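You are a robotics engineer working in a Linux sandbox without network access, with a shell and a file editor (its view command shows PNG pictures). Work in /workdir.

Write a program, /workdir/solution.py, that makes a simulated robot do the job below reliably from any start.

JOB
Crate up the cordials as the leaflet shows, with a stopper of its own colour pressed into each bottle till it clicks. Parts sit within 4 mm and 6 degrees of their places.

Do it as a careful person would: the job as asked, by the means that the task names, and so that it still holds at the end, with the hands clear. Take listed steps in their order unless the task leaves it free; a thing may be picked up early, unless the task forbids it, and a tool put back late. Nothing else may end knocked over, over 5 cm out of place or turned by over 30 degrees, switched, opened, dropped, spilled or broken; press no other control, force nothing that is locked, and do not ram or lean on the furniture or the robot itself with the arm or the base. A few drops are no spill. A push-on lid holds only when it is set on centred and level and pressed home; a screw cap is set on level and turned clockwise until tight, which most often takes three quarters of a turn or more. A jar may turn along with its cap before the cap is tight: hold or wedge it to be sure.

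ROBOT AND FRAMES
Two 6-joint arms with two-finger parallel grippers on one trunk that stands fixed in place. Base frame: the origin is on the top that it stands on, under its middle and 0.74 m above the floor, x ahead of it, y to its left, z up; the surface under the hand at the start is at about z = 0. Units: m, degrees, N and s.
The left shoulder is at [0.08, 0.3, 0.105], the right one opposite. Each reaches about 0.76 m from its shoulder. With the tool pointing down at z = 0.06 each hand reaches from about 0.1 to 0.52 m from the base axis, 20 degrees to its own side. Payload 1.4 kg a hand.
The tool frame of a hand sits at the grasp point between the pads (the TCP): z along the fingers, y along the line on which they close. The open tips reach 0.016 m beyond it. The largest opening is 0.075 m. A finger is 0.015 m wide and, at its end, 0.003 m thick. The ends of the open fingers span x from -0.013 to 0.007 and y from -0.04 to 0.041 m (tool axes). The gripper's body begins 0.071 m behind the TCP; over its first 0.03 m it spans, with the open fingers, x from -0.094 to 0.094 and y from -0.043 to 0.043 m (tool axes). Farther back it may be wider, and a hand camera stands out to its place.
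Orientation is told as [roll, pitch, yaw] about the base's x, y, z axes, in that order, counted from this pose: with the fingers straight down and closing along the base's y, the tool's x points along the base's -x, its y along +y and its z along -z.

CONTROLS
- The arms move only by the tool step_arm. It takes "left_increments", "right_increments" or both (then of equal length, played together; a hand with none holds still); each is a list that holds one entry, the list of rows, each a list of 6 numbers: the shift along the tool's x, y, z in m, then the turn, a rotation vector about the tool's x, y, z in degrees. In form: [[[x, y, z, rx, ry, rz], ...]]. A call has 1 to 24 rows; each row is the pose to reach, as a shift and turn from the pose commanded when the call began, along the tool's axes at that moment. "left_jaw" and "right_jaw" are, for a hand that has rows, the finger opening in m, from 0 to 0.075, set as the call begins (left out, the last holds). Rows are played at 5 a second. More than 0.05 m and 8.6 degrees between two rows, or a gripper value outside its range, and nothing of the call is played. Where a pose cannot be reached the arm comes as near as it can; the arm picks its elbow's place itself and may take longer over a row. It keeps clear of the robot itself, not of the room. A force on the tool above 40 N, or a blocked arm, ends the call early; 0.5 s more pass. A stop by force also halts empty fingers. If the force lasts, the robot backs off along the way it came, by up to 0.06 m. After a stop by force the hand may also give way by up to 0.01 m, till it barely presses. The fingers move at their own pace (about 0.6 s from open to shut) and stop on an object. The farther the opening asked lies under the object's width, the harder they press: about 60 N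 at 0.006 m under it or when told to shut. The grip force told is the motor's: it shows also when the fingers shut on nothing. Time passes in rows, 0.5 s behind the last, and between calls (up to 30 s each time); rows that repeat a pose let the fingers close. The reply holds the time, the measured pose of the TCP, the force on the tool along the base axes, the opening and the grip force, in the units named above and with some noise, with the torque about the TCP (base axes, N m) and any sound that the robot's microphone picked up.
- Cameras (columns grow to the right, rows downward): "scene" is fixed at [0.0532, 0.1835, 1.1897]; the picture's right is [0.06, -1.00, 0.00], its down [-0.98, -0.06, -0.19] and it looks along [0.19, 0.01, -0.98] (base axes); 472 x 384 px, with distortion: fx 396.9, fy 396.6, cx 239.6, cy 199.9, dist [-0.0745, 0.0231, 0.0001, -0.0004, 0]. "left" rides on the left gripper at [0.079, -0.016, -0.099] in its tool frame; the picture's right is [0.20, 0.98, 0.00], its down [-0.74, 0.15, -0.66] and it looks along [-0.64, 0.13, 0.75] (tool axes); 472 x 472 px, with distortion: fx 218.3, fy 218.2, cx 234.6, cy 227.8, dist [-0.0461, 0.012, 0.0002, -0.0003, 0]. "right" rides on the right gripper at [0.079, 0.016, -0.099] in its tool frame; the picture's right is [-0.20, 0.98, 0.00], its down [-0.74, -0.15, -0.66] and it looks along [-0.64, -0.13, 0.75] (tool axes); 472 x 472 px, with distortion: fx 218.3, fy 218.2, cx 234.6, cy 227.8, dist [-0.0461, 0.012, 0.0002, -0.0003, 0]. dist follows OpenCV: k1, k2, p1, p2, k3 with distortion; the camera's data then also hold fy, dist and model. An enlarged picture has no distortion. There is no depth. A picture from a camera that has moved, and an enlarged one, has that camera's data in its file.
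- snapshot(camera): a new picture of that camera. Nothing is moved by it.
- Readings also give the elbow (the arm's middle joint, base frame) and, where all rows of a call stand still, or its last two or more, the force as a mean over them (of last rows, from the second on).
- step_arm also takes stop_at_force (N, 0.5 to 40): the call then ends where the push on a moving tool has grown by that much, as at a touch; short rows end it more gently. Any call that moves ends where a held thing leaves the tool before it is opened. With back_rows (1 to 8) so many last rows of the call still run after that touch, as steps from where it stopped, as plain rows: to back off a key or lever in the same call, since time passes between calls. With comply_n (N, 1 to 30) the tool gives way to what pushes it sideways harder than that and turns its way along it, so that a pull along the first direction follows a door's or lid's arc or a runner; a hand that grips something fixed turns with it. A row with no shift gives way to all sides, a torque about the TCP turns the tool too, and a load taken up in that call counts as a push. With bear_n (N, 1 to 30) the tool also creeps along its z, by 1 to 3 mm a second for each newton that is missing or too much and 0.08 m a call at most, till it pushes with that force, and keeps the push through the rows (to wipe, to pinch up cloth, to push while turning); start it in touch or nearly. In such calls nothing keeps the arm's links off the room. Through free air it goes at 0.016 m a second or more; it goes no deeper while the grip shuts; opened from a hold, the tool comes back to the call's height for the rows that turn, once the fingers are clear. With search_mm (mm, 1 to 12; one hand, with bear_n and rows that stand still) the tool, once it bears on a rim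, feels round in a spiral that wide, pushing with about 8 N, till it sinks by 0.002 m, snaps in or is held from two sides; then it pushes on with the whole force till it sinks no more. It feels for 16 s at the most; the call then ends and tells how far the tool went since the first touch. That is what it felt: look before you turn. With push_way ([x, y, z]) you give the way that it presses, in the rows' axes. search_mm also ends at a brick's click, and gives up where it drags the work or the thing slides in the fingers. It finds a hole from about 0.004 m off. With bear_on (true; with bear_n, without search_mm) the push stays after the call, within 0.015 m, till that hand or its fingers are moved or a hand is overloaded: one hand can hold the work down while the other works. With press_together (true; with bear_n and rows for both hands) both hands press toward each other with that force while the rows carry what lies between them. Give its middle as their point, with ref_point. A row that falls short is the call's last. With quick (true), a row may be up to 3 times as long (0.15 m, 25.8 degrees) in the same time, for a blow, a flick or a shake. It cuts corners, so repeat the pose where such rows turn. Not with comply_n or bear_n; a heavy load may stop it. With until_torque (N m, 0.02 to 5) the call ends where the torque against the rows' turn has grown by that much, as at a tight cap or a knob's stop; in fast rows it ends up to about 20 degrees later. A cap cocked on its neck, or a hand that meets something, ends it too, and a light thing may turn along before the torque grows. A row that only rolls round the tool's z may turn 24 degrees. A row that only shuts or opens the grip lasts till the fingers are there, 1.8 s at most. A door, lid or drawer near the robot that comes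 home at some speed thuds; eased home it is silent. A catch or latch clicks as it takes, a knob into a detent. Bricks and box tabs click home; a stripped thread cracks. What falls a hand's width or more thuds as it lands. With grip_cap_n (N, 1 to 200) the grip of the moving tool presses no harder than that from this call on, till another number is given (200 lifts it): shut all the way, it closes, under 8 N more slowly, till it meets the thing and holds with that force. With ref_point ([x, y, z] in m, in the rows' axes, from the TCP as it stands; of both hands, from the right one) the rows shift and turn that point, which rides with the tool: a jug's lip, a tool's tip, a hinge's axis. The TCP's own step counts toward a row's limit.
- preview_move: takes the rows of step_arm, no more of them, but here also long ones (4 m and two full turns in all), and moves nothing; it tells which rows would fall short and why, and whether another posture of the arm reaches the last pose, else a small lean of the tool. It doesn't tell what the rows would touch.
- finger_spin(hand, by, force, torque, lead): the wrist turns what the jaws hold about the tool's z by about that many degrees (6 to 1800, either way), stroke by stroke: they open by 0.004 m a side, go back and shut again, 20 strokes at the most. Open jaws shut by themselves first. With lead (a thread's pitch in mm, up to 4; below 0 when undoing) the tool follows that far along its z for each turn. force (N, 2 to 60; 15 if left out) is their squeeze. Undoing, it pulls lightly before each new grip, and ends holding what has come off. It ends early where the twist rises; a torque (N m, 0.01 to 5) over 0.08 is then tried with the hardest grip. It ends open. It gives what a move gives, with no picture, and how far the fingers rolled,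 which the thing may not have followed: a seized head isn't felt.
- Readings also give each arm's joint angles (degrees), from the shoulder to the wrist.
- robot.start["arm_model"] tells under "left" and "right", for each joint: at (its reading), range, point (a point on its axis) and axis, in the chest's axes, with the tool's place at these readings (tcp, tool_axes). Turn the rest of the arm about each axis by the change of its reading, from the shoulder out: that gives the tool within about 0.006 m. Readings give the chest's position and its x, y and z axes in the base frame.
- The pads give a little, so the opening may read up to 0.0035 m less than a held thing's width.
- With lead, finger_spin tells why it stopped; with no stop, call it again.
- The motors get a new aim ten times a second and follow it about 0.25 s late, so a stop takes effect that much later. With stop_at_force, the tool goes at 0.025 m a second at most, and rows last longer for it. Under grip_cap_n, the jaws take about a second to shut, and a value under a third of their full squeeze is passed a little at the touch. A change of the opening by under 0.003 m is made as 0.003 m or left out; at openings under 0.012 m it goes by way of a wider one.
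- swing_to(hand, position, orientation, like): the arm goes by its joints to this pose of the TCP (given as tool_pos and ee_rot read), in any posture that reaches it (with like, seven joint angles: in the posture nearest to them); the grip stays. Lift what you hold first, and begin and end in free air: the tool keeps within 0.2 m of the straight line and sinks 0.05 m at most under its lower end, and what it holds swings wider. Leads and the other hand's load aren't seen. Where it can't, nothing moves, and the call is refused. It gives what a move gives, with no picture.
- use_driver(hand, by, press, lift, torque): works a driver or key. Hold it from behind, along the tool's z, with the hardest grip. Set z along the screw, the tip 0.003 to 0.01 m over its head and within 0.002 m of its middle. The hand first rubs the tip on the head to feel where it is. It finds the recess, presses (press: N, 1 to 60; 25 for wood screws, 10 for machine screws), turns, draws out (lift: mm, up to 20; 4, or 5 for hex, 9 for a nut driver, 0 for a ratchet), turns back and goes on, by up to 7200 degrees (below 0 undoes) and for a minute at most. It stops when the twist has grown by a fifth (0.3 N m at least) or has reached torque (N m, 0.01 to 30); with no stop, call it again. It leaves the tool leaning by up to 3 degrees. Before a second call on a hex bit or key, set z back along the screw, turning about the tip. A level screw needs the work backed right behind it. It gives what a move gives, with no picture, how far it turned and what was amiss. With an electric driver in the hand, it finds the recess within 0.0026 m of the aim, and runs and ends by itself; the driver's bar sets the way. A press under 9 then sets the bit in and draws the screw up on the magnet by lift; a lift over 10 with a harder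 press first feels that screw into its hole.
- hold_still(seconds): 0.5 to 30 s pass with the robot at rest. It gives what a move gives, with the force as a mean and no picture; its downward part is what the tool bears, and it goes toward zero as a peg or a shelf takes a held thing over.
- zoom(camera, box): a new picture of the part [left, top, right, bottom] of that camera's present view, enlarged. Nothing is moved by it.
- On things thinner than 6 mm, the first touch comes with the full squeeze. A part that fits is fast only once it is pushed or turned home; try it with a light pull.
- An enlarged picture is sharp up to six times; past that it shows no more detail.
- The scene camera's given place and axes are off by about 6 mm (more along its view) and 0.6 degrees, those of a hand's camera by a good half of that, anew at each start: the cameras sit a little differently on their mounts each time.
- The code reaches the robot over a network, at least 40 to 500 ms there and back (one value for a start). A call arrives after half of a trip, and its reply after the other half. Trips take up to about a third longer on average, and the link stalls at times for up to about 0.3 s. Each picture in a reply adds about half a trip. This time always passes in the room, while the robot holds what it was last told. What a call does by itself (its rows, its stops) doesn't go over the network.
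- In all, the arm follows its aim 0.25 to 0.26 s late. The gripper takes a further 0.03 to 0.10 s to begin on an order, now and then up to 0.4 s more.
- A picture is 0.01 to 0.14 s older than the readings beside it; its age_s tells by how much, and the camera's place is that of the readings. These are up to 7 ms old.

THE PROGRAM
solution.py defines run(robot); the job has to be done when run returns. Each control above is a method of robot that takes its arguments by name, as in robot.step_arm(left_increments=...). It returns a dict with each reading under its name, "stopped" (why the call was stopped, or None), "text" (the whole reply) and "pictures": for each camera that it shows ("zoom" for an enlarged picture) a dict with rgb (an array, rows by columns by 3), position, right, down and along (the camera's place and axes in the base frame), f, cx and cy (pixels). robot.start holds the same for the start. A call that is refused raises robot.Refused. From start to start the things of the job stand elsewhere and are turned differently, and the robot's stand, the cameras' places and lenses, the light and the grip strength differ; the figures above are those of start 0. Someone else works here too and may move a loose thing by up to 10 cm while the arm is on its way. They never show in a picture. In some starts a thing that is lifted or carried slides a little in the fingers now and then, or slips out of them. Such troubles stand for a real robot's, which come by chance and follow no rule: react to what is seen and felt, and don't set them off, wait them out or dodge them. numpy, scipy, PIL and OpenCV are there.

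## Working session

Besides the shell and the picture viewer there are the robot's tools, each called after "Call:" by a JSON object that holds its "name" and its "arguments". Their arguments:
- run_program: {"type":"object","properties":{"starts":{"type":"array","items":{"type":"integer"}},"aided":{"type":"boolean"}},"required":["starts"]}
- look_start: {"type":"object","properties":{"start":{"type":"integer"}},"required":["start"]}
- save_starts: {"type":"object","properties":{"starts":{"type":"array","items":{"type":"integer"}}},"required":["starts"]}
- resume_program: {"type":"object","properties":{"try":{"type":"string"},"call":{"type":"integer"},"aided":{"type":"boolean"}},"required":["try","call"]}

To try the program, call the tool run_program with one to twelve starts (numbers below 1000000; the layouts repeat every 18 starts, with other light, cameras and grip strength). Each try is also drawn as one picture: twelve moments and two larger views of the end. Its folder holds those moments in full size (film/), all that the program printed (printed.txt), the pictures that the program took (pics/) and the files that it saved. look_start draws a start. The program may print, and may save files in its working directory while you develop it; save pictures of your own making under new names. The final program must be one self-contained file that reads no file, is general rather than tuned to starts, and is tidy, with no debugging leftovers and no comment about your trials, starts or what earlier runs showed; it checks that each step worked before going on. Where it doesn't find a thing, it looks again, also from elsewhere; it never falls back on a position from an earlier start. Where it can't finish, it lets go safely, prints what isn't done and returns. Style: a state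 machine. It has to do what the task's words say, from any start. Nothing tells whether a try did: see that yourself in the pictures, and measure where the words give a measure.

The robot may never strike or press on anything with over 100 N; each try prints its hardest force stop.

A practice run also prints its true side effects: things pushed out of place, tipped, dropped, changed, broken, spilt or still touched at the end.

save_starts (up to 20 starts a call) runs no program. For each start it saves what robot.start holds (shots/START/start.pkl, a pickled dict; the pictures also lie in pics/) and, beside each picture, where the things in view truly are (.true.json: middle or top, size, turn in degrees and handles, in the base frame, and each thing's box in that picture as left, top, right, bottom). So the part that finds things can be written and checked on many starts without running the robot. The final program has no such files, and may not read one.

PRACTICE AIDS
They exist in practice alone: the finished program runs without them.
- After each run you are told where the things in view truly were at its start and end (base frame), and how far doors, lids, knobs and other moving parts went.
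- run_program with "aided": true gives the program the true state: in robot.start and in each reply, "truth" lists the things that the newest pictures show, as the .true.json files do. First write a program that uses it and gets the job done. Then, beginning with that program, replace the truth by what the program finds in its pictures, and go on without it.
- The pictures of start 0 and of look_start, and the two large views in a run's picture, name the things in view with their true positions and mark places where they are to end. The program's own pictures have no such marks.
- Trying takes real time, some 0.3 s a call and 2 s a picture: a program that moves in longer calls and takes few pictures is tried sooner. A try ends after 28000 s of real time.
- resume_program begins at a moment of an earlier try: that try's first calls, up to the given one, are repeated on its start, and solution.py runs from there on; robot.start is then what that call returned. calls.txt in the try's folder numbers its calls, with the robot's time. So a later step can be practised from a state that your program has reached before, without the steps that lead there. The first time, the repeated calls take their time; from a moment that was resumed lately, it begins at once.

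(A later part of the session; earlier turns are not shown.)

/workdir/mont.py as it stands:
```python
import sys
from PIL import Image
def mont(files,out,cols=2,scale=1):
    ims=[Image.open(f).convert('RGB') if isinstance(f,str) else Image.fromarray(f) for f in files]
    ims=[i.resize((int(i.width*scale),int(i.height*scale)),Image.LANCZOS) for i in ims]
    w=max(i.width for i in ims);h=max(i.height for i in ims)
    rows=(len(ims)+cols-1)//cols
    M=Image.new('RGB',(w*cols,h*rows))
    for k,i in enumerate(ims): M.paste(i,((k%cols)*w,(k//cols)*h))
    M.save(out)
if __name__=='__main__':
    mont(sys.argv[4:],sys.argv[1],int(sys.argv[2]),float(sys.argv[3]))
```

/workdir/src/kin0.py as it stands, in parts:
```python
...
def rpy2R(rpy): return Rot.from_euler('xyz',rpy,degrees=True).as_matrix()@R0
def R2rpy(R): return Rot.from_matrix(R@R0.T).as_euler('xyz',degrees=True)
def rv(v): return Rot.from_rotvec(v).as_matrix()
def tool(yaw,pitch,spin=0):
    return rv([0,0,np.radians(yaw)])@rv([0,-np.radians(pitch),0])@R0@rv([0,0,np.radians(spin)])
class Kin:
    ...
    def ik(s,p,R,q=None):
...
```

View /workdir/tmp/a.png

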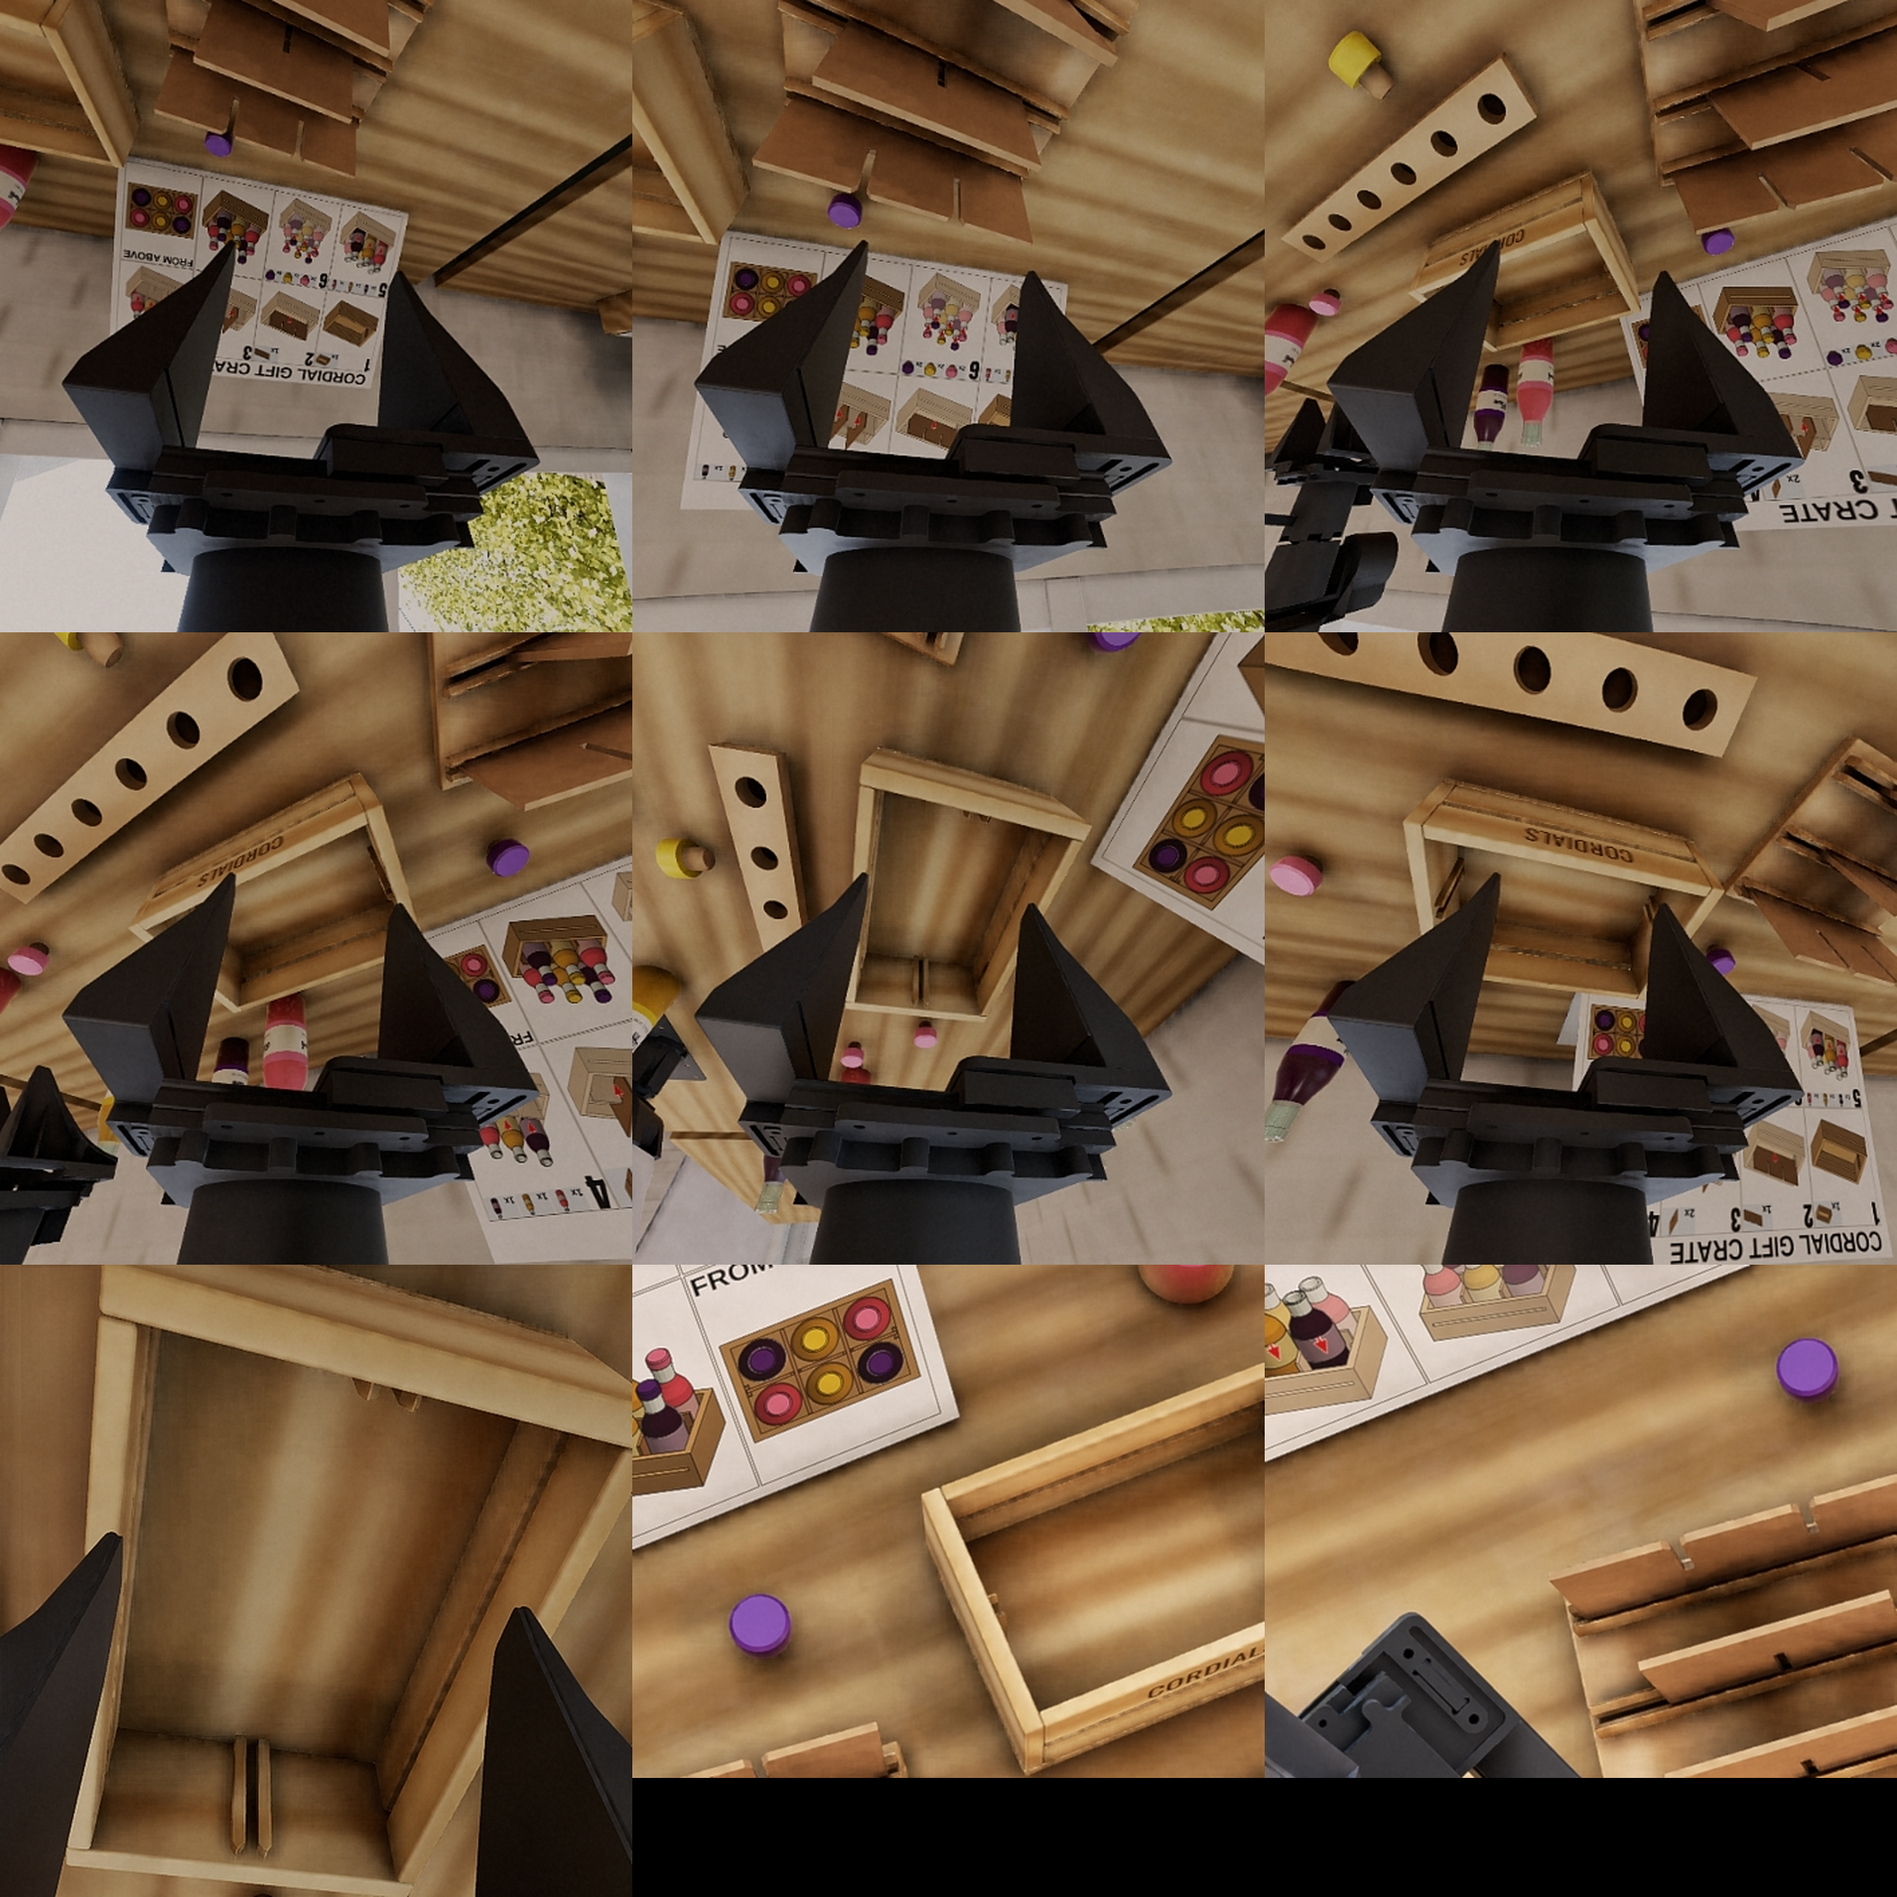

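```bash
cd /workdir; cat > dev.py <<'E'
import sys;sys.path.insert(0,'/workdir/src')
import numpy as np, cv2, pickle, json, glob
from scipy.spatial.transform import Rotation as Rot
from mont import mont
np.set_printoptions(precision=4,suppress=True,linewidth=170)
def camR(p):
    R=np.array([p['right'],p['down'],p['along']]).T
    u,_,vt=np.linalg.svd(R); return u@vt
def proj(p,X,R=None,t=None):
    R=camR(p) if R is None else R; t=np.array(p['position']) if t is None else t
    Y=(np.atleast_2d(X)-t)@R
    z=np.maximum(Y[:,2],1e-3);x=Y[:,0]/z;y=Y[:,1]/z
    if p.get('dist') is not None:
        k1,k2,p1,p2,_=p['dist']; r2=np.minimum(x*x+y*y,3); d=1+k1*r2+k2*r2*r2
        x,y=x*d+2*p1*x*y+p2*(r2+2*x*x),y*d+p1*(r2+2*y*y)+2*p2*x*y
    return np.c_[p['f']*x+p['cx'],p.get('fy',p['f'])*y+p['cy']]
def Rz(d):
    return Rot.from_euler('z',d,degrees=True).as_matrix()
def box_edges(c,size,yaw):
    s=np.array(size)/2; V=np.array([[i,j,k] for i in(-1,1) for j in(-1,1) for k in(-1,1)])*s
    V=V@Rz(yaw).T+c
    return [(V[a],V[b]) for a in range(8) for b in range(a) if bin(a^b).count('1')==1]
def draw(img,p,segs,col=(0,255,0),R=None,t=None,sc=1):
    for a,b in segs:
        X=a+np.linspace(0,1,12)[:,None]*(b-a)
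        uv=(proj(p,X,R,t)+0.5)*sc-0.5
        if np.abs(uv).max()<5000: cv2.polylines(img,[np.round(uv*16).astype(np.int32)],False,col,1,cv2.LINE_AA,4)
def circle(c,r,n=16):
    a=np.linspace(0,2*np.pi,n+1); P=np.c_[r*np.cos(a),r*np.sin(a),0*a]+c
    return list(zip(P[:-1],P[1:]))
def truth(i):
    T={}
    for c in ['scene','left','right']:
        for x in json.load(open(f'/workdir/shots/{i}/pics/000_{c}.true.json'))['things']:
            T[(x['name'],tuple(x['centre']))]=x
    return list(T.values())
def truth_segs(T):
    S=[]
    for x in T:
        c=np.array(x['centre'])
        if 'stopper' in x['name']: S+=circle([c[0],c[1],0.029],0.015)
        elif 'bottle' in x['name']: S+=circle([c[0],c[1],0.165],0.013)+circle([c[0],c[1],0.0],0.026)
        elif 'leaf' not in x['name']: S+=box_edges(c,x['size'],x['yaw'])
    return S
E
cat > tmp/t.py <<'E'
from dev import *
log=pickle.load(open('runs/003_start3/log.pkl','rb'))
T=truth(3);ims=[]
for n,kw,r in log:
    for k,p in r['pictures'].items():
        im=p['rgb'].copy(); draw(im,p,truth_segs(T)); ims.append(im)
mont([ims[i] for i in (1,2,4,6,7,8)],'tmp/a.png',3,1.2)
E
PYTHONPATH=. python3 tmp/t.py
```

```text
Traceback (most recent call last):
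  File "/workdir/tmp/t.py", line 1, in <module>
    from dev import *
  File "/workdir/dev.py", line 2, in <module>
    import numpy as np, cv2, pickle, json, glob
ModuleNotFoundError: No module named 'cv2'
```

View /workdir/tmp/a.png

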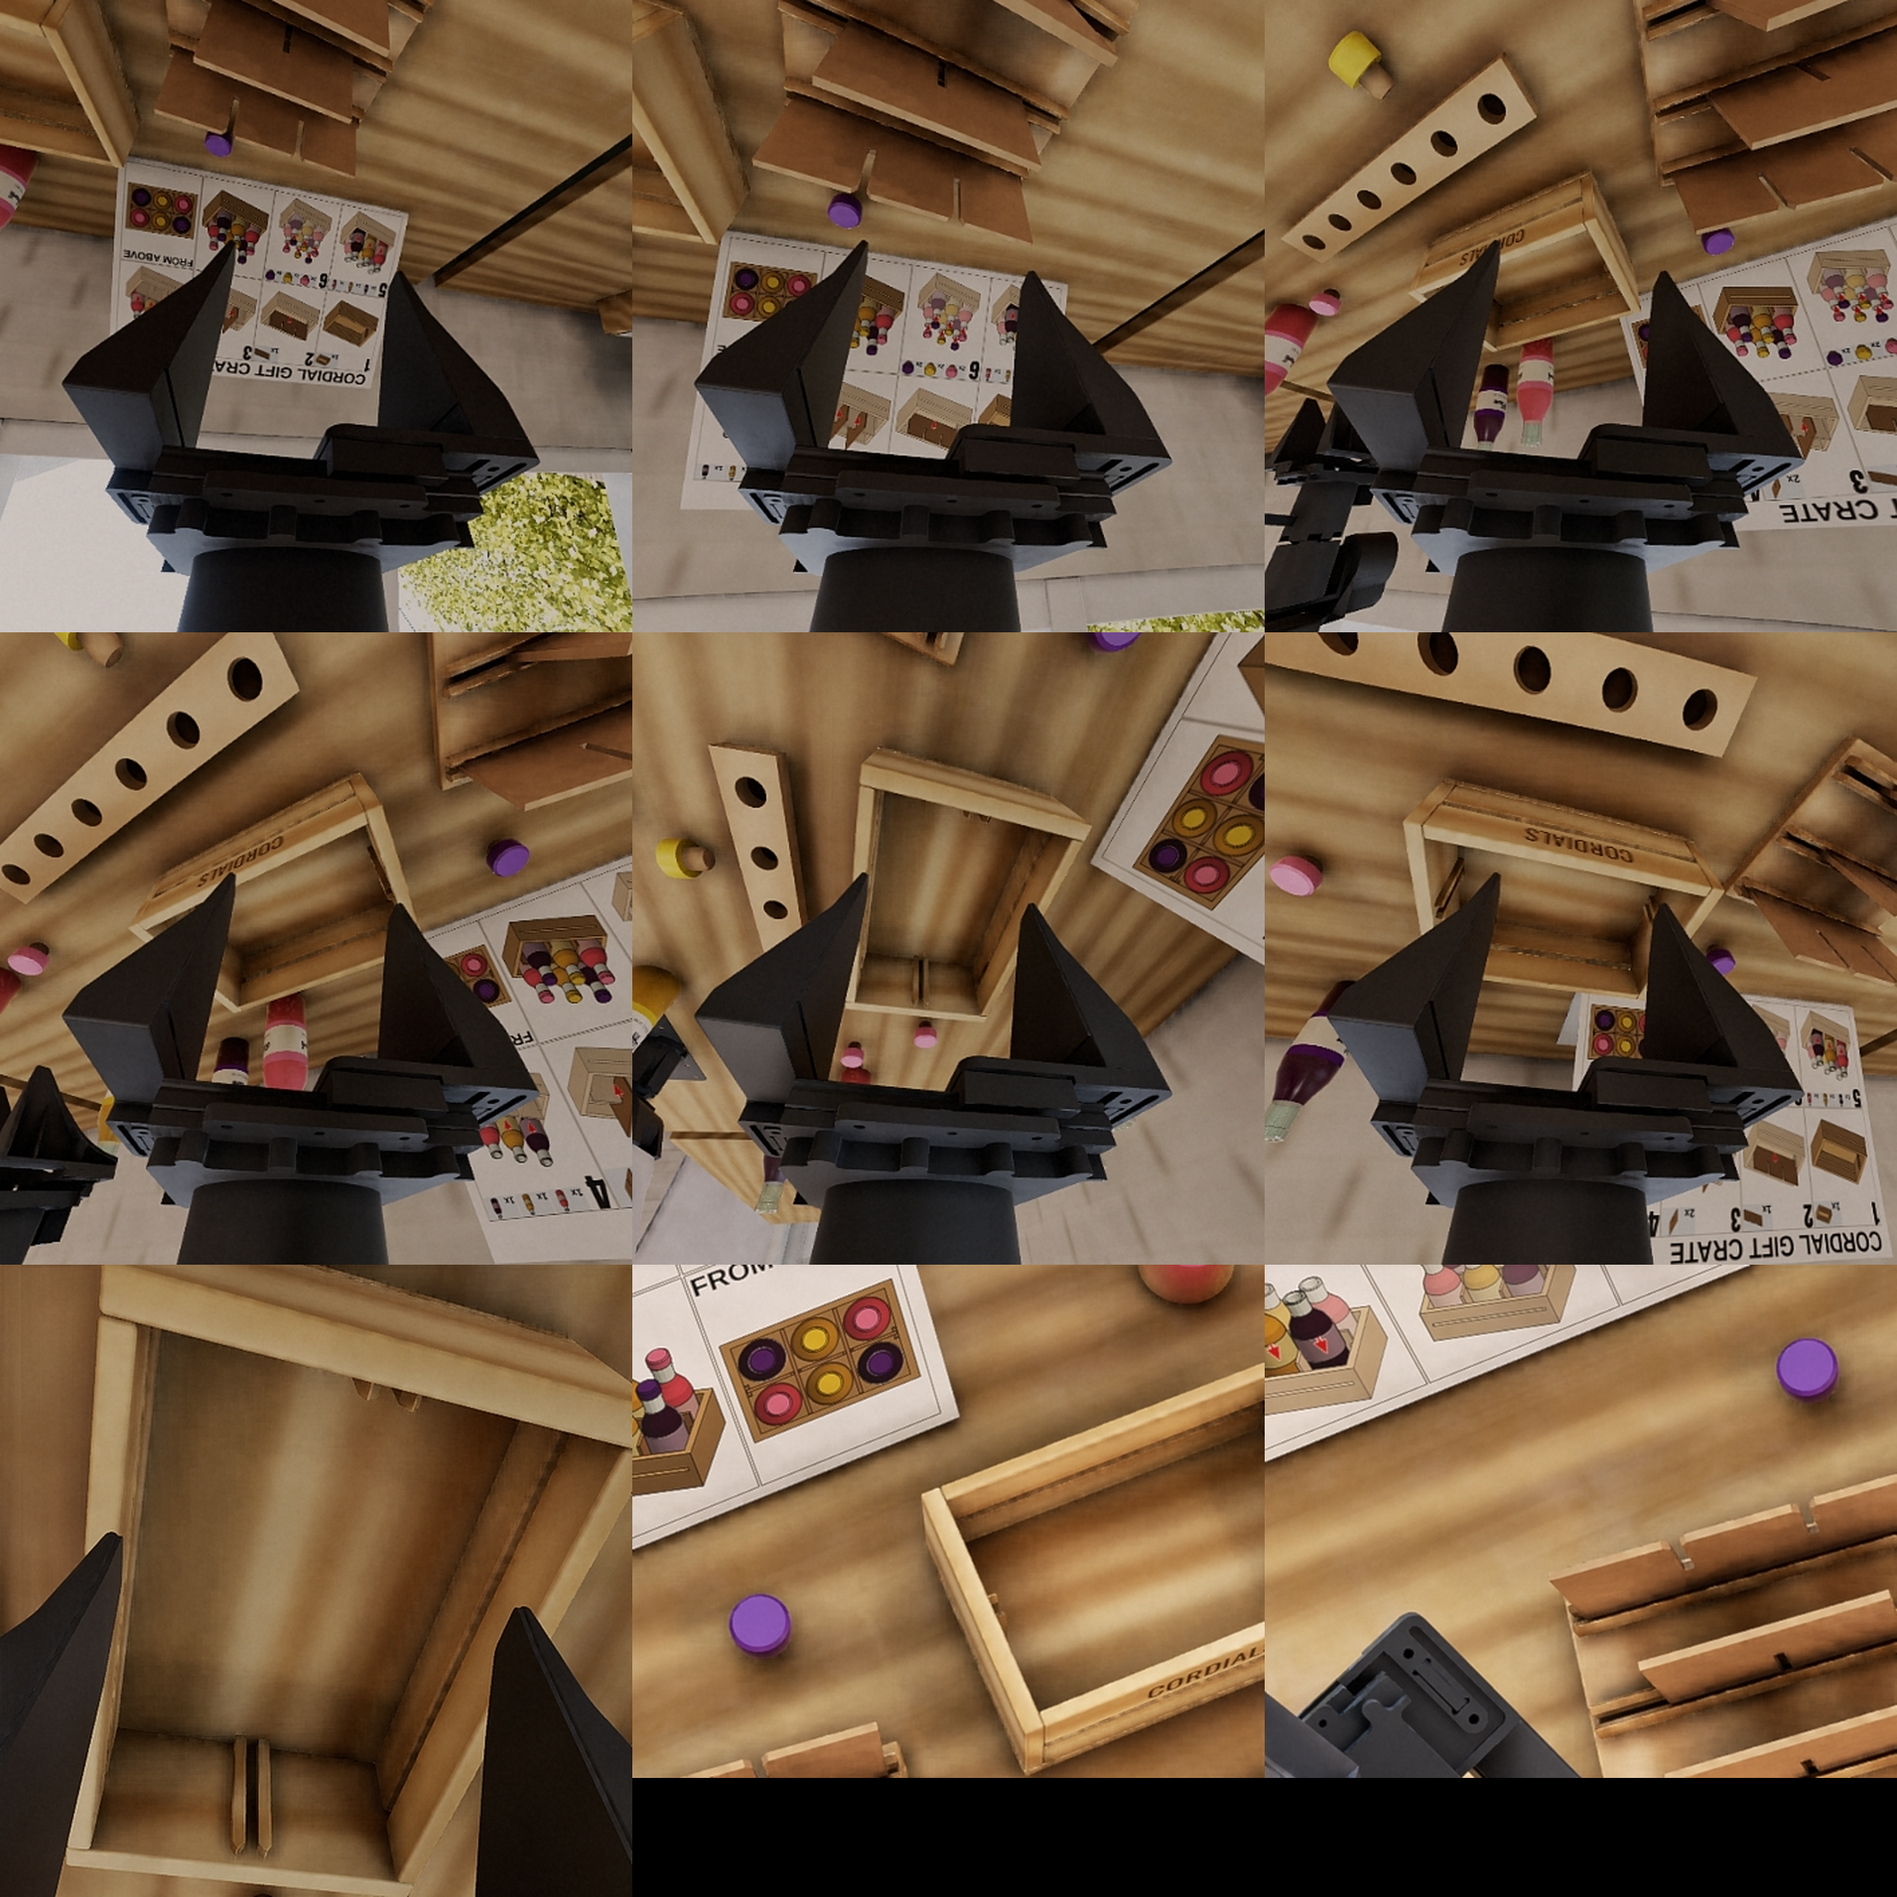

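```bash
cd /workdir; cat > py <<'E'
#!/bin/bash
export PYTHONPATH=/workdir:/workdir/src:$PYTHONPATH OMP_NUM_THREADS=1 OPENBLAS_NUM_THREADS=1
exec python3 "$@"
E
chmod +x py; rm tmp/a.png; sed -i 's/,3,1.2)/,3,1.0)/' tmp/t.py; ./py tmp/t.py
```

```text
(no output)
```

View /workdir/tmp/a.png

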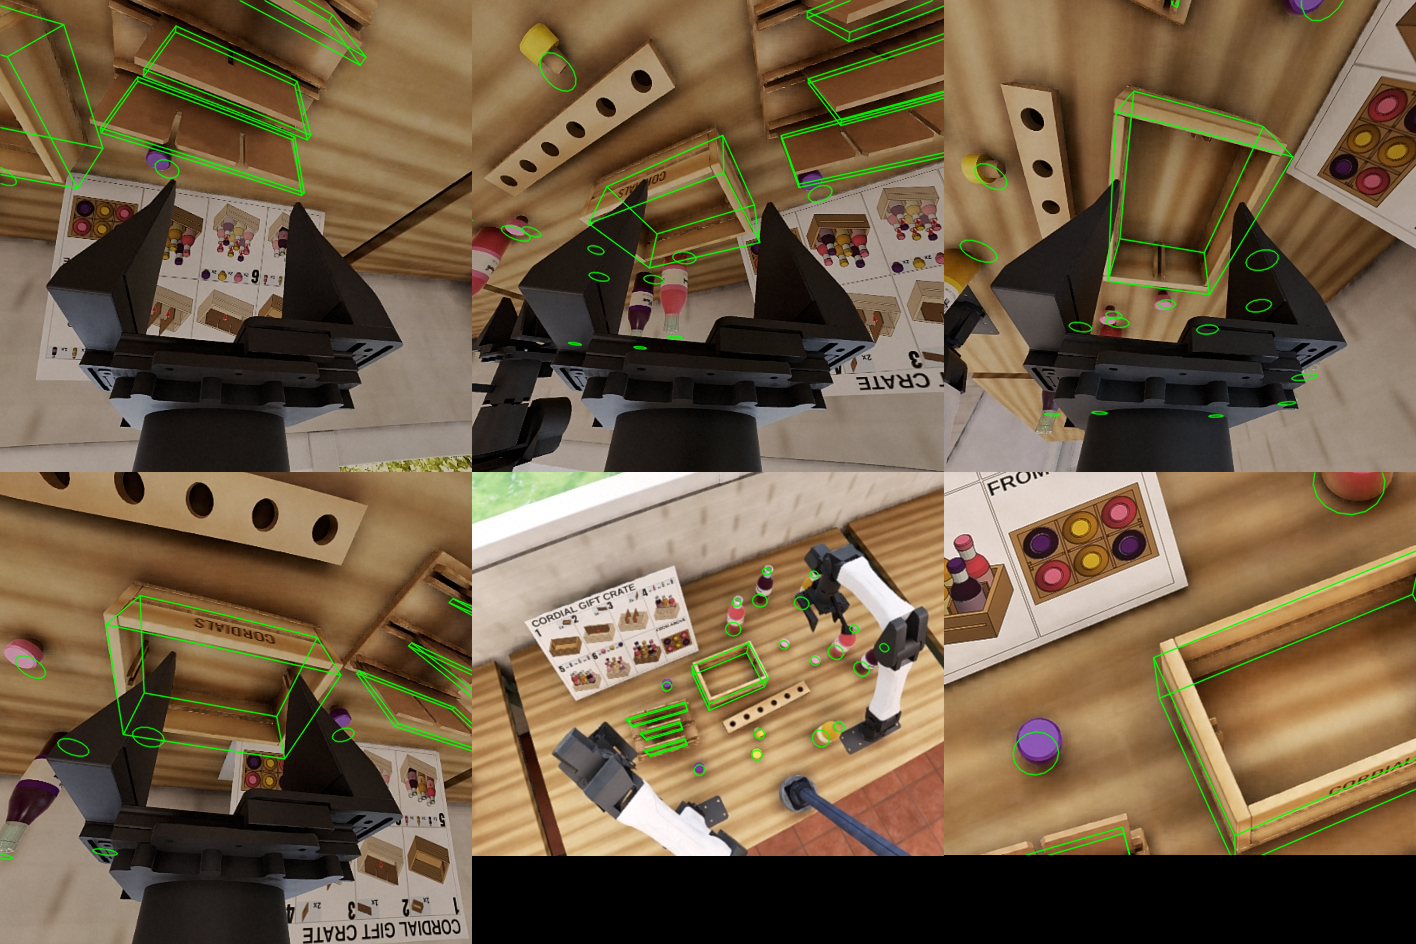

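```bash
cd /workdir; cat > src/lab.py <<'E'
class Lab:
    def __init__(s,robot):
        s.robot=robot; s.log=[('start',{},robot.start)]; s.r=robot.start
        s.K={h:Kin(robot.start,h) for h in('left','right')}
    def call(s,name,**kw):
        try: r=getattr(s.robot,name)(**kw)
        except s.robot.Refused as e:
            print('refused',name,e); return None
        if 'left_tool_pos' in r: s.r=r
        s.log.append((name,kw,r)); return r
    def pose(s,h): return np.array(s.r[h+'_tool_pos']),rpy2R(s.r[h+'_ee_rot'])
    def q(s,h): return np.radians(np.array(s.r[h+'_joint angles'])[[0,1,3,4,5,6]])
    def go(s,h,p,R):
        q=s.K[h].ik(np.array(p),R)
        if q is None: print('no ik',p); return None
        return s.call('swing_to',hand=h,position=list(map(float,p)),orientation=list(map(float,R2rpy(R))),like=list(map(float,np.insert(np.degrees(q),2,0))))
    def save(s): pickle.dump(s.log,open('log.pkl','wb'))
E
cat > tmp/e2.py <<'E'
def run(robot):
    L=Lab(robot); rng=np.random.default_rng(1)
    T={x['name']:x for x in robot.start['truth']}
    c=np.array(T['cordial crate']['centre'])
    for h,sg in(('left',1),('right',-1)):
        p,R=L.pose(h)
        L.call('step_arm',**{h+'_increments':[[[0,0,-0.025,0,0,0],[0.01,0,-0.06,0,8,0],[0.02,0,-0.09,0,16,0],[0.04,0,-0.12,0,24,0]]]})
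        print(L.pose(h)[0],L.r[h+'_ee_rot'])
        L.go(h,[0.12,sg*0.55,0.27],tool(sg*75,35))
    for h,sg in(('left',1),('right',-1)):
        L.go(h,[0.28,sg*0.3,0.27],tool(0,35))
        n=0
        while n<36:
            p=np.array([rng.uniform(0.12,0.42),sg*rng.uniform(-0.1,0.35),rng.uniform(0.22,0.29) if h=='right' else rng.uniform(0.17,0.28)])
            if p[1]<0 and p[2]<0.22: continue
            d=c[:2]-p[:2]; yaw=np.degrees(np.arctan2(d[1],d[0]))+rng.uniform(-35,35)
            R=rv(rng.normal(0,0.2,3))@tool(yaw,rng.uniform(0,40))
            q=L.K[h].ik(p,R)
            if q is None or (q-L.K[h].lim[:,0]).min()<0.05 or (L.K[h].lim[:,1]-q).min()<0.05: continue
            cam=p+R@[0.079,-0.016*sg,-0.099]
            if cam[2]<0.23: continue
            v=R.T@(c-cam); v/=np.linalg.norm(v)
            if v@[-0.35,0.1*sg,0.93]<np.cos(np.radians(22)): continue
            if L.go(h,p,R) is None: continue
            L.call('snapshot',camera=h); n+=1
        L.go(h,[0.28,sg*0.3,0.27],tool(0,35))
        L.go(h,[0.12,sg*0.55,0.27],tool(sg*75,35))
    L.call('snapshot',camera='scene')
    for b in [[215,165,300,235],[145,215,230,285],[245,195,345,275],[245,80,325,160]]: L.call('zoom',camera='scene',box=b)
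    L.save()
E
cat src/kin0.py src/lab.py tmp/e2.py > solution.py
```

```text
(no output)
```

Call:
{"name": "run_program", "arguments": {"starts": [3,21,39], "aided": true}}

```text
start 3: the program ran to its end; ended at 165 s after 159 calls; force stops 0; side effects: none; picture: runs/004_start3/film.png
truly, at the start (base frame, m): cordial crate middle [0.401, 0.018, 0.037], turned -92.0 degrees; long divider middle [0.379, 0.263, 0.055], turned -99.0 degrees; short divider middle [0.28, 0.278, 0.055], turned -99.0 degrees; short divider middle [0.329, 0.271, 0.055], turned -99.0 degrees; plum cordial bottle middle [0.246, -0.396, 0.083], turned 153.0 degrees; apple cordial bottle middle [0.548, -0.347, 0.083], turned -73.0 degrees; rhubarb cordial bottle middle [0.334, -0.351, 0.083], turned -154.0 degrees; rhubarb cordial bottle middle [0.561, -0.081, 0.083], turned -121.0 degrees; apple cordial bottle middle [0.111, -0.151, 0.083], turned 9.0 degrees; plum cordial bottle middle [0.621, -0.218, 0.083], turned 95.0 degrees; purple stopper middle [0.186, 0.221, 0.015], turned -78.0 degrees; yellow stopper middle [0.203, 0.017, 0.015], turned 98.0 degrees; pink stopper middle [0.424, -0.195, 0.015], turned -91.0 degrees; pink stopper middle [0.331, -0.257, 0.015], turned 17.0 degrees; yellow stopper middle [0.151, 0.053, 0.015], turned -19.0 degrees; purple stopper middle [0.459, 0.205, 0.015], turned 99.0 degrees
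truly, at the end (base frame, m): cordial crate middle [0.401, 0.018, 0.037], turned -92.0 degrees; long divider middle [0.379, 0.263, 0.055], turned -99.0 degrees; short divider middle [0.28, 0.278, 0.055], turned -99.0 degrees; short divider middle [0.329, 0.271, 0.055], turned -99.0 degrees; plum cordial bottle middle [0.246, -0.396, 0.083], turned 153.0 degrees; apple cordial bottle middle [0.548, -0.347, 0.083], turned -73.0 degrees; rhubarb cordial bottle middle [0.334, -0.351, 0.083], turned -154.0 degrees; rhubarb cordial bottle middle [0.561, -0.081, 0.083], turned -121.0 degrees; apple cordial bottle middle [0.111, -0.151, 0.083], turned 9.0 degrees; plum cordial bottle middle [0.621, -0.218, 0.083], turned 95.0 degrees; purple stopper middle [0.186, 0.221, 0.015], turned -78.0 degrees; yellow stopper middle [0.203, 0.017, 0.015], turned 98.0 degrees; pink stopper middle [0.424, -0.195, 0.015], turned -91.0 degrees; pink stopper middle [0.331, -0.257, 0.015], turned 17.0 degrees; yellow stopper middle [0.151, 0.053, 0.015], turned -19.0 degrees; purple stopper middle [0.459, 0.205, 0.015], turned 99.0 degrees
[0.3961 0.2957 0.1538] [-0.3, -0.2, 0.1]
[ 0.396  -0.2962  0.1512] [0.4, 0.2, -0.3]

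start 21: the program ran to its end; ended at 130 s after 159 calls; force stops 0; side effects: none; picture: runs/004_start21/film.png
truly, at the start (base frame, m): cordial crate middle [0.401, 0.018, 0.037], turned -92.0 degrees; long divider middle [0.379, 0.263, 0.055], turned -99.0 degrees; short divider middle [0.28, 0.278, 0.055], turned -99.0 degrees; short divider middle [0.329, 0.271, 0.055], turned -99.0 degrees; plum cordial bottle middle [0.246, -0.396, 0.083], turned 153.0 degrees; apple cordial bottle middle [0.548, -0.347, 0.083], turned -73.0 degrees; rhubarb cordial bottle middle [0.334, -0.351, 0.083], turned -154.0 degrees; rhubarb cordial bottle middle [0.561, -0.081, 0.083], turned -121.0 degrees; apple cordial bottle middle [0.111, -0.151, 0.083], turned 9.0 degrees; plum cordial bottle middle [0.621, -0.218, 0.083], turned 95.0 degrees; purple stopper middle [0.186, 0.221, 0.015], turned -78.0 degrees; yellow stopper middle [0.203, 0.017, 0.015], turned 98.0 degrees; pink stopper middle [0.424, -0.195, 0.015], turned -91.0 degrees; pink stopper middle [0.331, -0.257, 0.015], turned 17.0 degrees; yellow stopper middle [0.151, 0.053, 0.015], turned -19.0 degrees; purple stopper middle [0.459, 0.205, 0.015], turned 99.0 degrees
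truly, at the end (base frame, m): cordial crate middle [0.401, 0.018, 0.037], turned -92.0 degrees; long divider middle [0.379, 0.263, 0.055], turned -99.0 degrees; short divider middle [0.28, 0.278, 0.055], turned -99.0 degrees; short divider middle [0.329, 0.271, 0.055], turned -99.0 degrees; plum cordial bottle middle [0.246, -0.396, 0.083], turned 153.0 degrees; apple cordial bottle middle [0.548, -0.347, 0.083], turned -73.0 degrees; rhubarb cordial bottle middle [0.334, -0.351, 0.083], turned -154.0 degrees; rhubarb cordial bottle middle [0.561, -0.081, 0.083], turned -121.0 degrees; apple cordial bottle middle [0.111, -0.151, 0.083], turned 9.0 degrees; plum cordial bottle middle [0.621, -0.218, 0.083], turned 95.0 degrees; purple stopper middle [0.186, 0.221, 0.015], turned -78.0 degrees; yellow stopper middle [0.203, 0.017, 0.015], turned 98.0 degrees; pink stopper middle [0.424, -0.195, 0.015], turned -91.0 degrees; pink stopper middle [0.331, -0.257, 0.015], turned 17.0 degrees; yellow stopper middle [0.151, 0.053, 0.015], turned -19.0 degrees; purple stopper middle [0.459, 0.205, 0.015], turned 99.0 degrees
[0.3953 0.2956 0.1528] [-0.3, 0.0, 0.1]
[ 0.3953 -0.2963  0.1517] [0.4, 0.3, -0.2]

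start 39: the program ran to its end; ended at 193 s after 159 calls; force stops 0; side effects: none; picture: runs/004_start39/film.png
truly, at the start (base frame, m): cordial crate middle [0.401, 0.018, 0.037], turned -92.0 degrees; long divider middle [0.379, 0.263, 0.055], turned -99.0 degrees; short divider middle [0.28, 0.278, 0.055], turned -99.0 degrees; short divider middle [0.329, 0.271, 0.055], turned -99.0 degrees; plum cordial bottle middle [0.246, -0.396, 0.083], turned 153.0 degrees; apple cordial bottle middle [0.548, -0.347, 0.083], turned -73.0 degrees; rhubarb cordial bottle middle [0.334, -0.351, 0.083], turned -154.0 degrees; rhubarb cordial bottle middle [0.561, -0.081, 0.083], turned -121.0 degrees; apple cordial bottle middle [0.111, -0.151, 0.083], turned 9.0 degrees; plum cordial bottle middle [0.621, -0.218, 0.083], turned 95.0 degrees; purple stopper middle [0.186, 0.221, 0.015], turned -78.0 degrees; yellow stopper middle [0.203, 0.017, 0.015], turned 98.0 degrees; pink stopper middle [0.424, -0.195, 0.015], turned -91.0 degrees; pink stopper middle [0.331, -0.257, 0.015], turned 17.0 degrees; yellow stopper middle [0.151, 0.053, 0.015], turned -19.0 degrees; purple stopper middle [0.459, 0.205, 0.015], turned 99.0 degrees
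truly, at the end (base frame, m): cordial crate middle [0.401, 0.018, 0.037], turned -92.0 degrees; long divider middle [0.379, 0.263, 0.055], turned -99.0 degrees; short divider middle [0.28, 0.278, 0.055], turned -99.0 degrees; short divider middle [0.329, 0.271, 0.055], turned -99.0 degrees; plum cordial bottle middle [0.246, -0.396, 0.083], turned 153.0 degrees; apple cordial bottle middle [0.548, -0.347, 0.083], turned -73.0 degrees; rhubarb cordial bottle middle [0.334, -0.351, 0.083], turned -154.0 degrees; rhubarb cordial bottle middle [0.561, -0.081, 0.083], turned -121.0 degrees; apple cordial bottle middle [0.111, -0.151, 0.083], turned 9.0 degrees; plum cordial bottle middle [0.621, -0.218, 0.083], turned 95.0 degrees; purple stopper middle [0.186, 0.221, 0.015], turned -78.0 degrees; yellow stopper middle [0.203, 0.017, 0.015], turned 98.0 degrees; pink stopper middle [0.424, -0.195, 0.015], turned -91.0 degrees; pink stopper middle [0.331, -0.257, 0.015], turned 17.0 degrees; yellow stopper middle [0.151, 0.053, 0.015], turned -19.0 degrees; purple stopper middle [0.459, 0.205, 0.015], turned 99.0 degrees
[0.3964 0.2949 0.1543] [-0.3, -0.3, 0.0]
[ 0.3967 -0.2958  0.1512] [0.4, 0.2, -0.2]
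```

```bash
cd /workdir; ls runs
```

```text
002_start0
003_start3
004_start21
004_start3
004_start39
```

```bash
cd /workdir; cat > tmp/t.py <<'E'
from dev import *
log=pickle.load(open('runs/004_start21/log.pkl','rb'))
P=[p for n,kw,r in log[1:] for k,p in r['pictures'].items()]
print(len(P),[ (round(p['f']),p['rgb'].shape) for p in P[-5:]],P[-1]['position'])
mont([P[i]['rgb'] for i in (0,3,6,9,40,44,73,74,75)],'tmp/a.png',3,1.15)
E
./py tmp/t.py
```

```text
77 [(438, (384, 472, 3)), (2390, (383, 472, 3)), (2378, (383, 472, 3)), (2054, (383, 472, 3)), (2069, (383, 472, 3))] [ 0.0694 -0.0126  1.0772]
```

View /workdir/tmp/a.png

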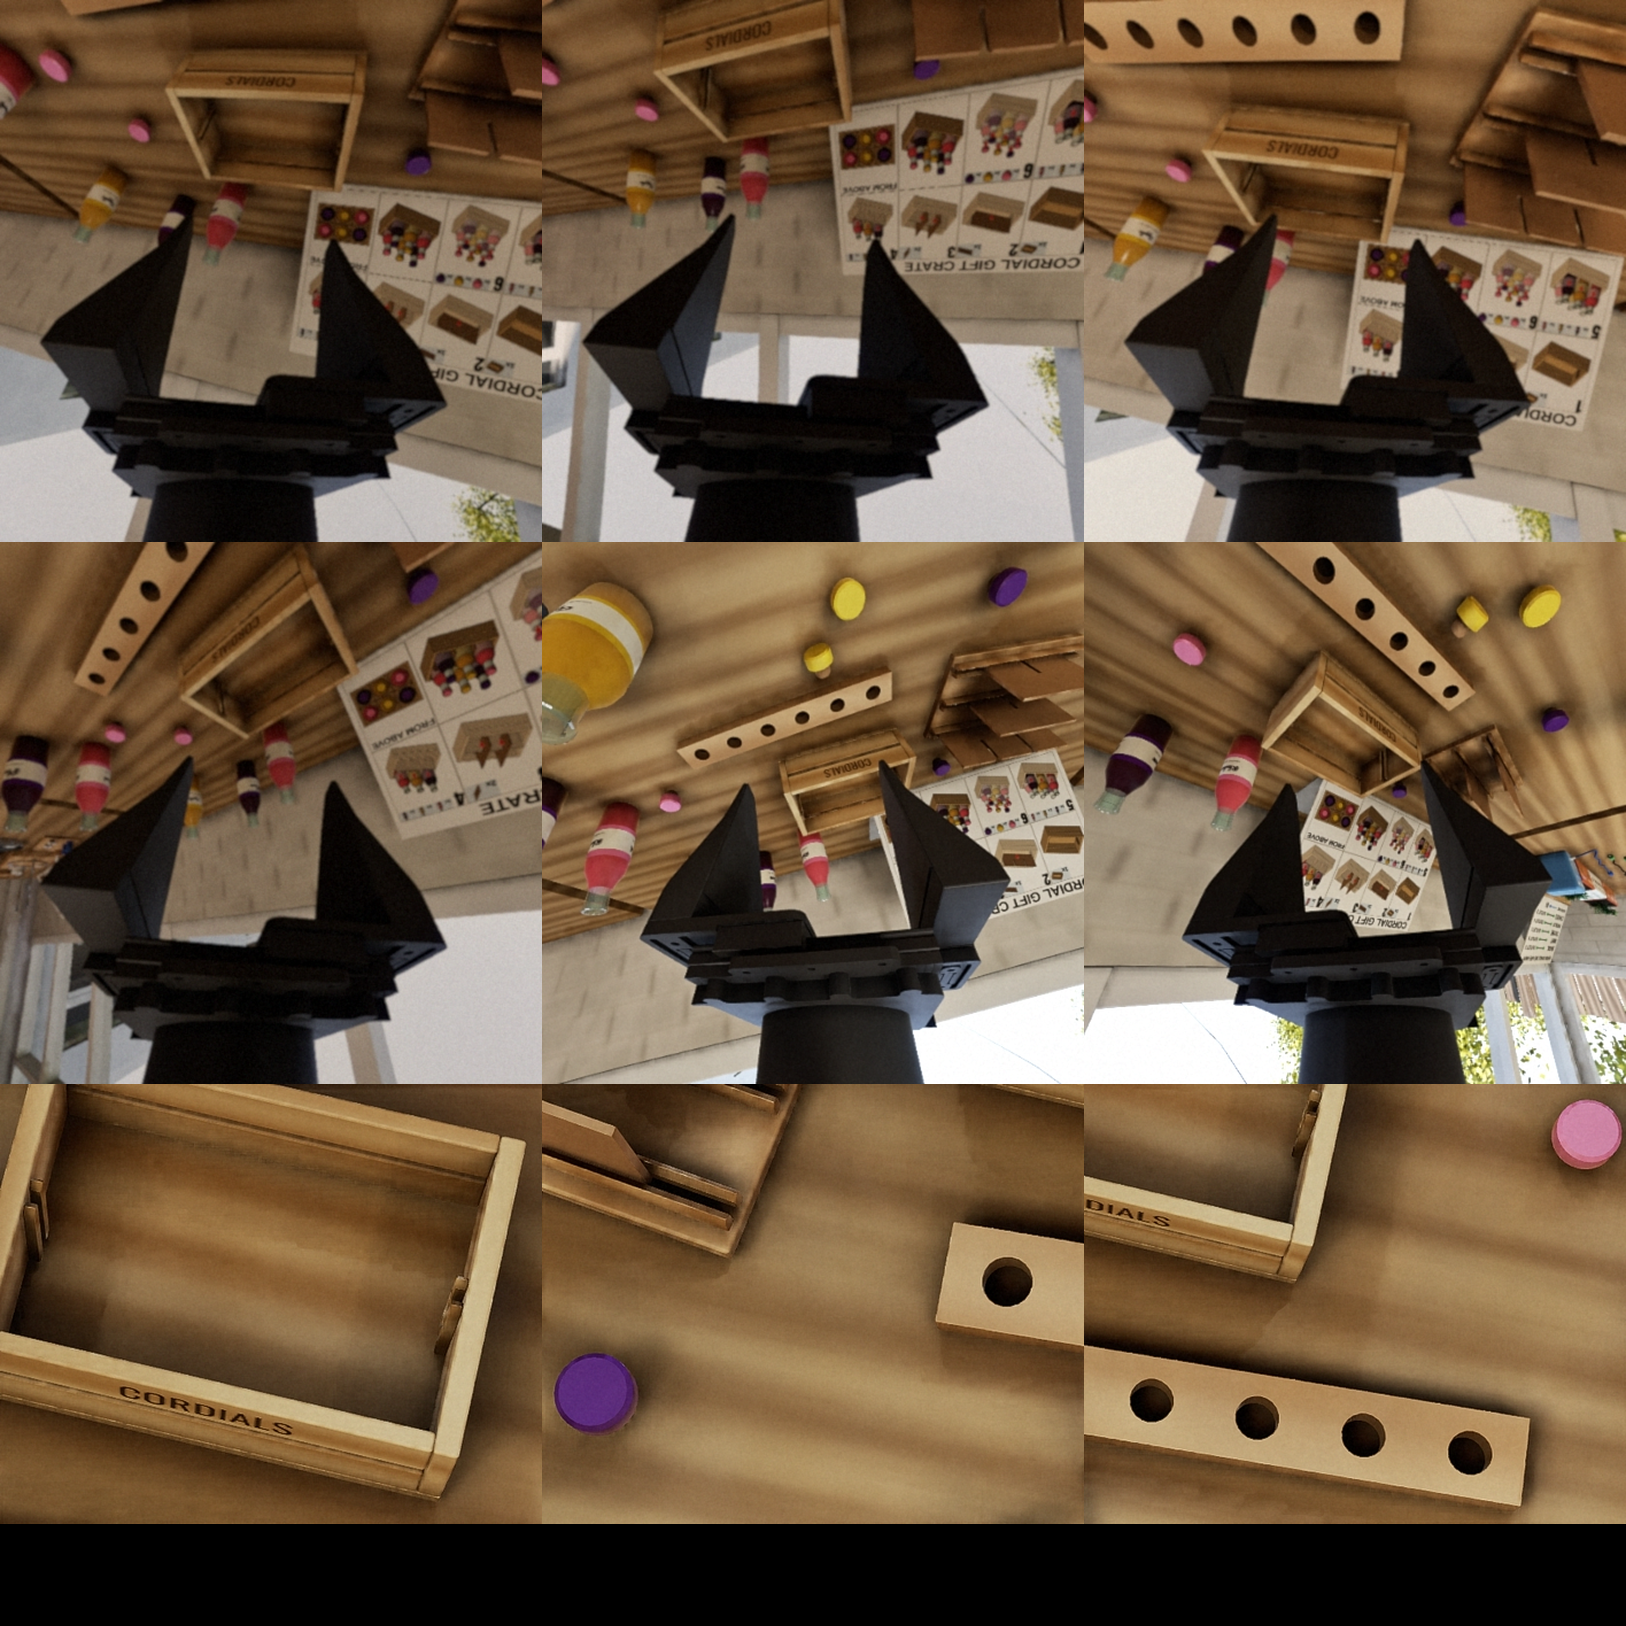

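```bash
cd /workdir; cat > tmp/e3.py <<'E'
def zoom_at(L,cam,p,X,half):
    R=np.array([p['right'],p['down'],p['along']]).T
    Y=(np.array(X)-p['position'])@R; r2=(Y[0]**2+Y[1]**2)/Y[2]**2; d=1+p['dist'][0]*r2+p['dist'][1]*r2*r2
    u,v=p['f']*Y[0]/Y[2]*d+p['cx'],p['f']*Y[1]/Y[2]*d+p['cy']; h=p['f']*half/Y[2]
    H,W=p['rgb'].shape[:2]
    return L.call('zoom',camera=cam,box=[int(max(0,u-h)),int(max(0,v-h)),int(min(W,u+h)),int(min(H,v+h))])
def run(robot):
    L=Lab(robot)
    for h,sg in(('left',1),('right',-1)):
        L.call('step_arm',**{h+'_increments':[[[0,0,-0.025,0,0,0]]]})
    h='left'
    L.go(h,[0.3,0.3,0.24],tool(0,30))
    def look(h,p,R,targets):
        L.go(h,p,R); pic=L.call('snapshot',camera=h)['pictures'][h]
        for X,half in targets: zoom_at(L,h,pic,X,half)
    look(h,[0.27,0.28,0.15],tool(-9,30),[([0.28,0.278,0.05],0.075)])
    L.go(h,[0.3,0.3,0.22],tool(0,30))
    look(h,[0.38,0.22,0.16],tool(-9,15),[([0.379,0.263,0.08],0.10),([0.375,0.233,0.08],0.04)])
    L.go(h,[0.3,0.2,0.22],tool(-30,30))
    look(h,[0.40,0.02,0.13],tool(-92,15),[([0.398,-0.068,0.045],0.05),([0.404,0.104,0.06],0.04)])
    L.go(h,[0.3,0.2,0.22],tool(-30,30))
    look(h,[0.2,0.07,0.10],tool(-90,30),[([0.203,0.017,0.015],0.03),([0.151,0.053,0.015],0.03)])
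    L.go(h,[0.2,0.1,0.22],tool(-70,30))
    look(h,[0.13,-0.08,0.17],tool(-100,55),[([0.111,-0.151,0.09],0.10),([0.111,-0.151,0.14],0.04),([0.111,-0.151,0.02],0.04)])
    L.go(h,[0.2,0.1,0.24],tool(-70,40))
    look(h,[0.12,-0.13,0.22],tool(-95,30),[([0.111,-0.151,0.155],0.03)])
    L.go(h,[0.2,0.1,0.24],tool(-70,40))
    L.go(h,[0.3,0.3,0.24],tool(0,30))
    for j in (0.05,0.03,0.015,0.0):
        L.call('step_arm',left_increments=[[[0]*6]],left_jaw=j); L.call('snapshot',camera=h)
    L.save()
E
cat src/kin0.py src/lab.py tmp/e3.py > solution.py
```

```text
(no output)
```

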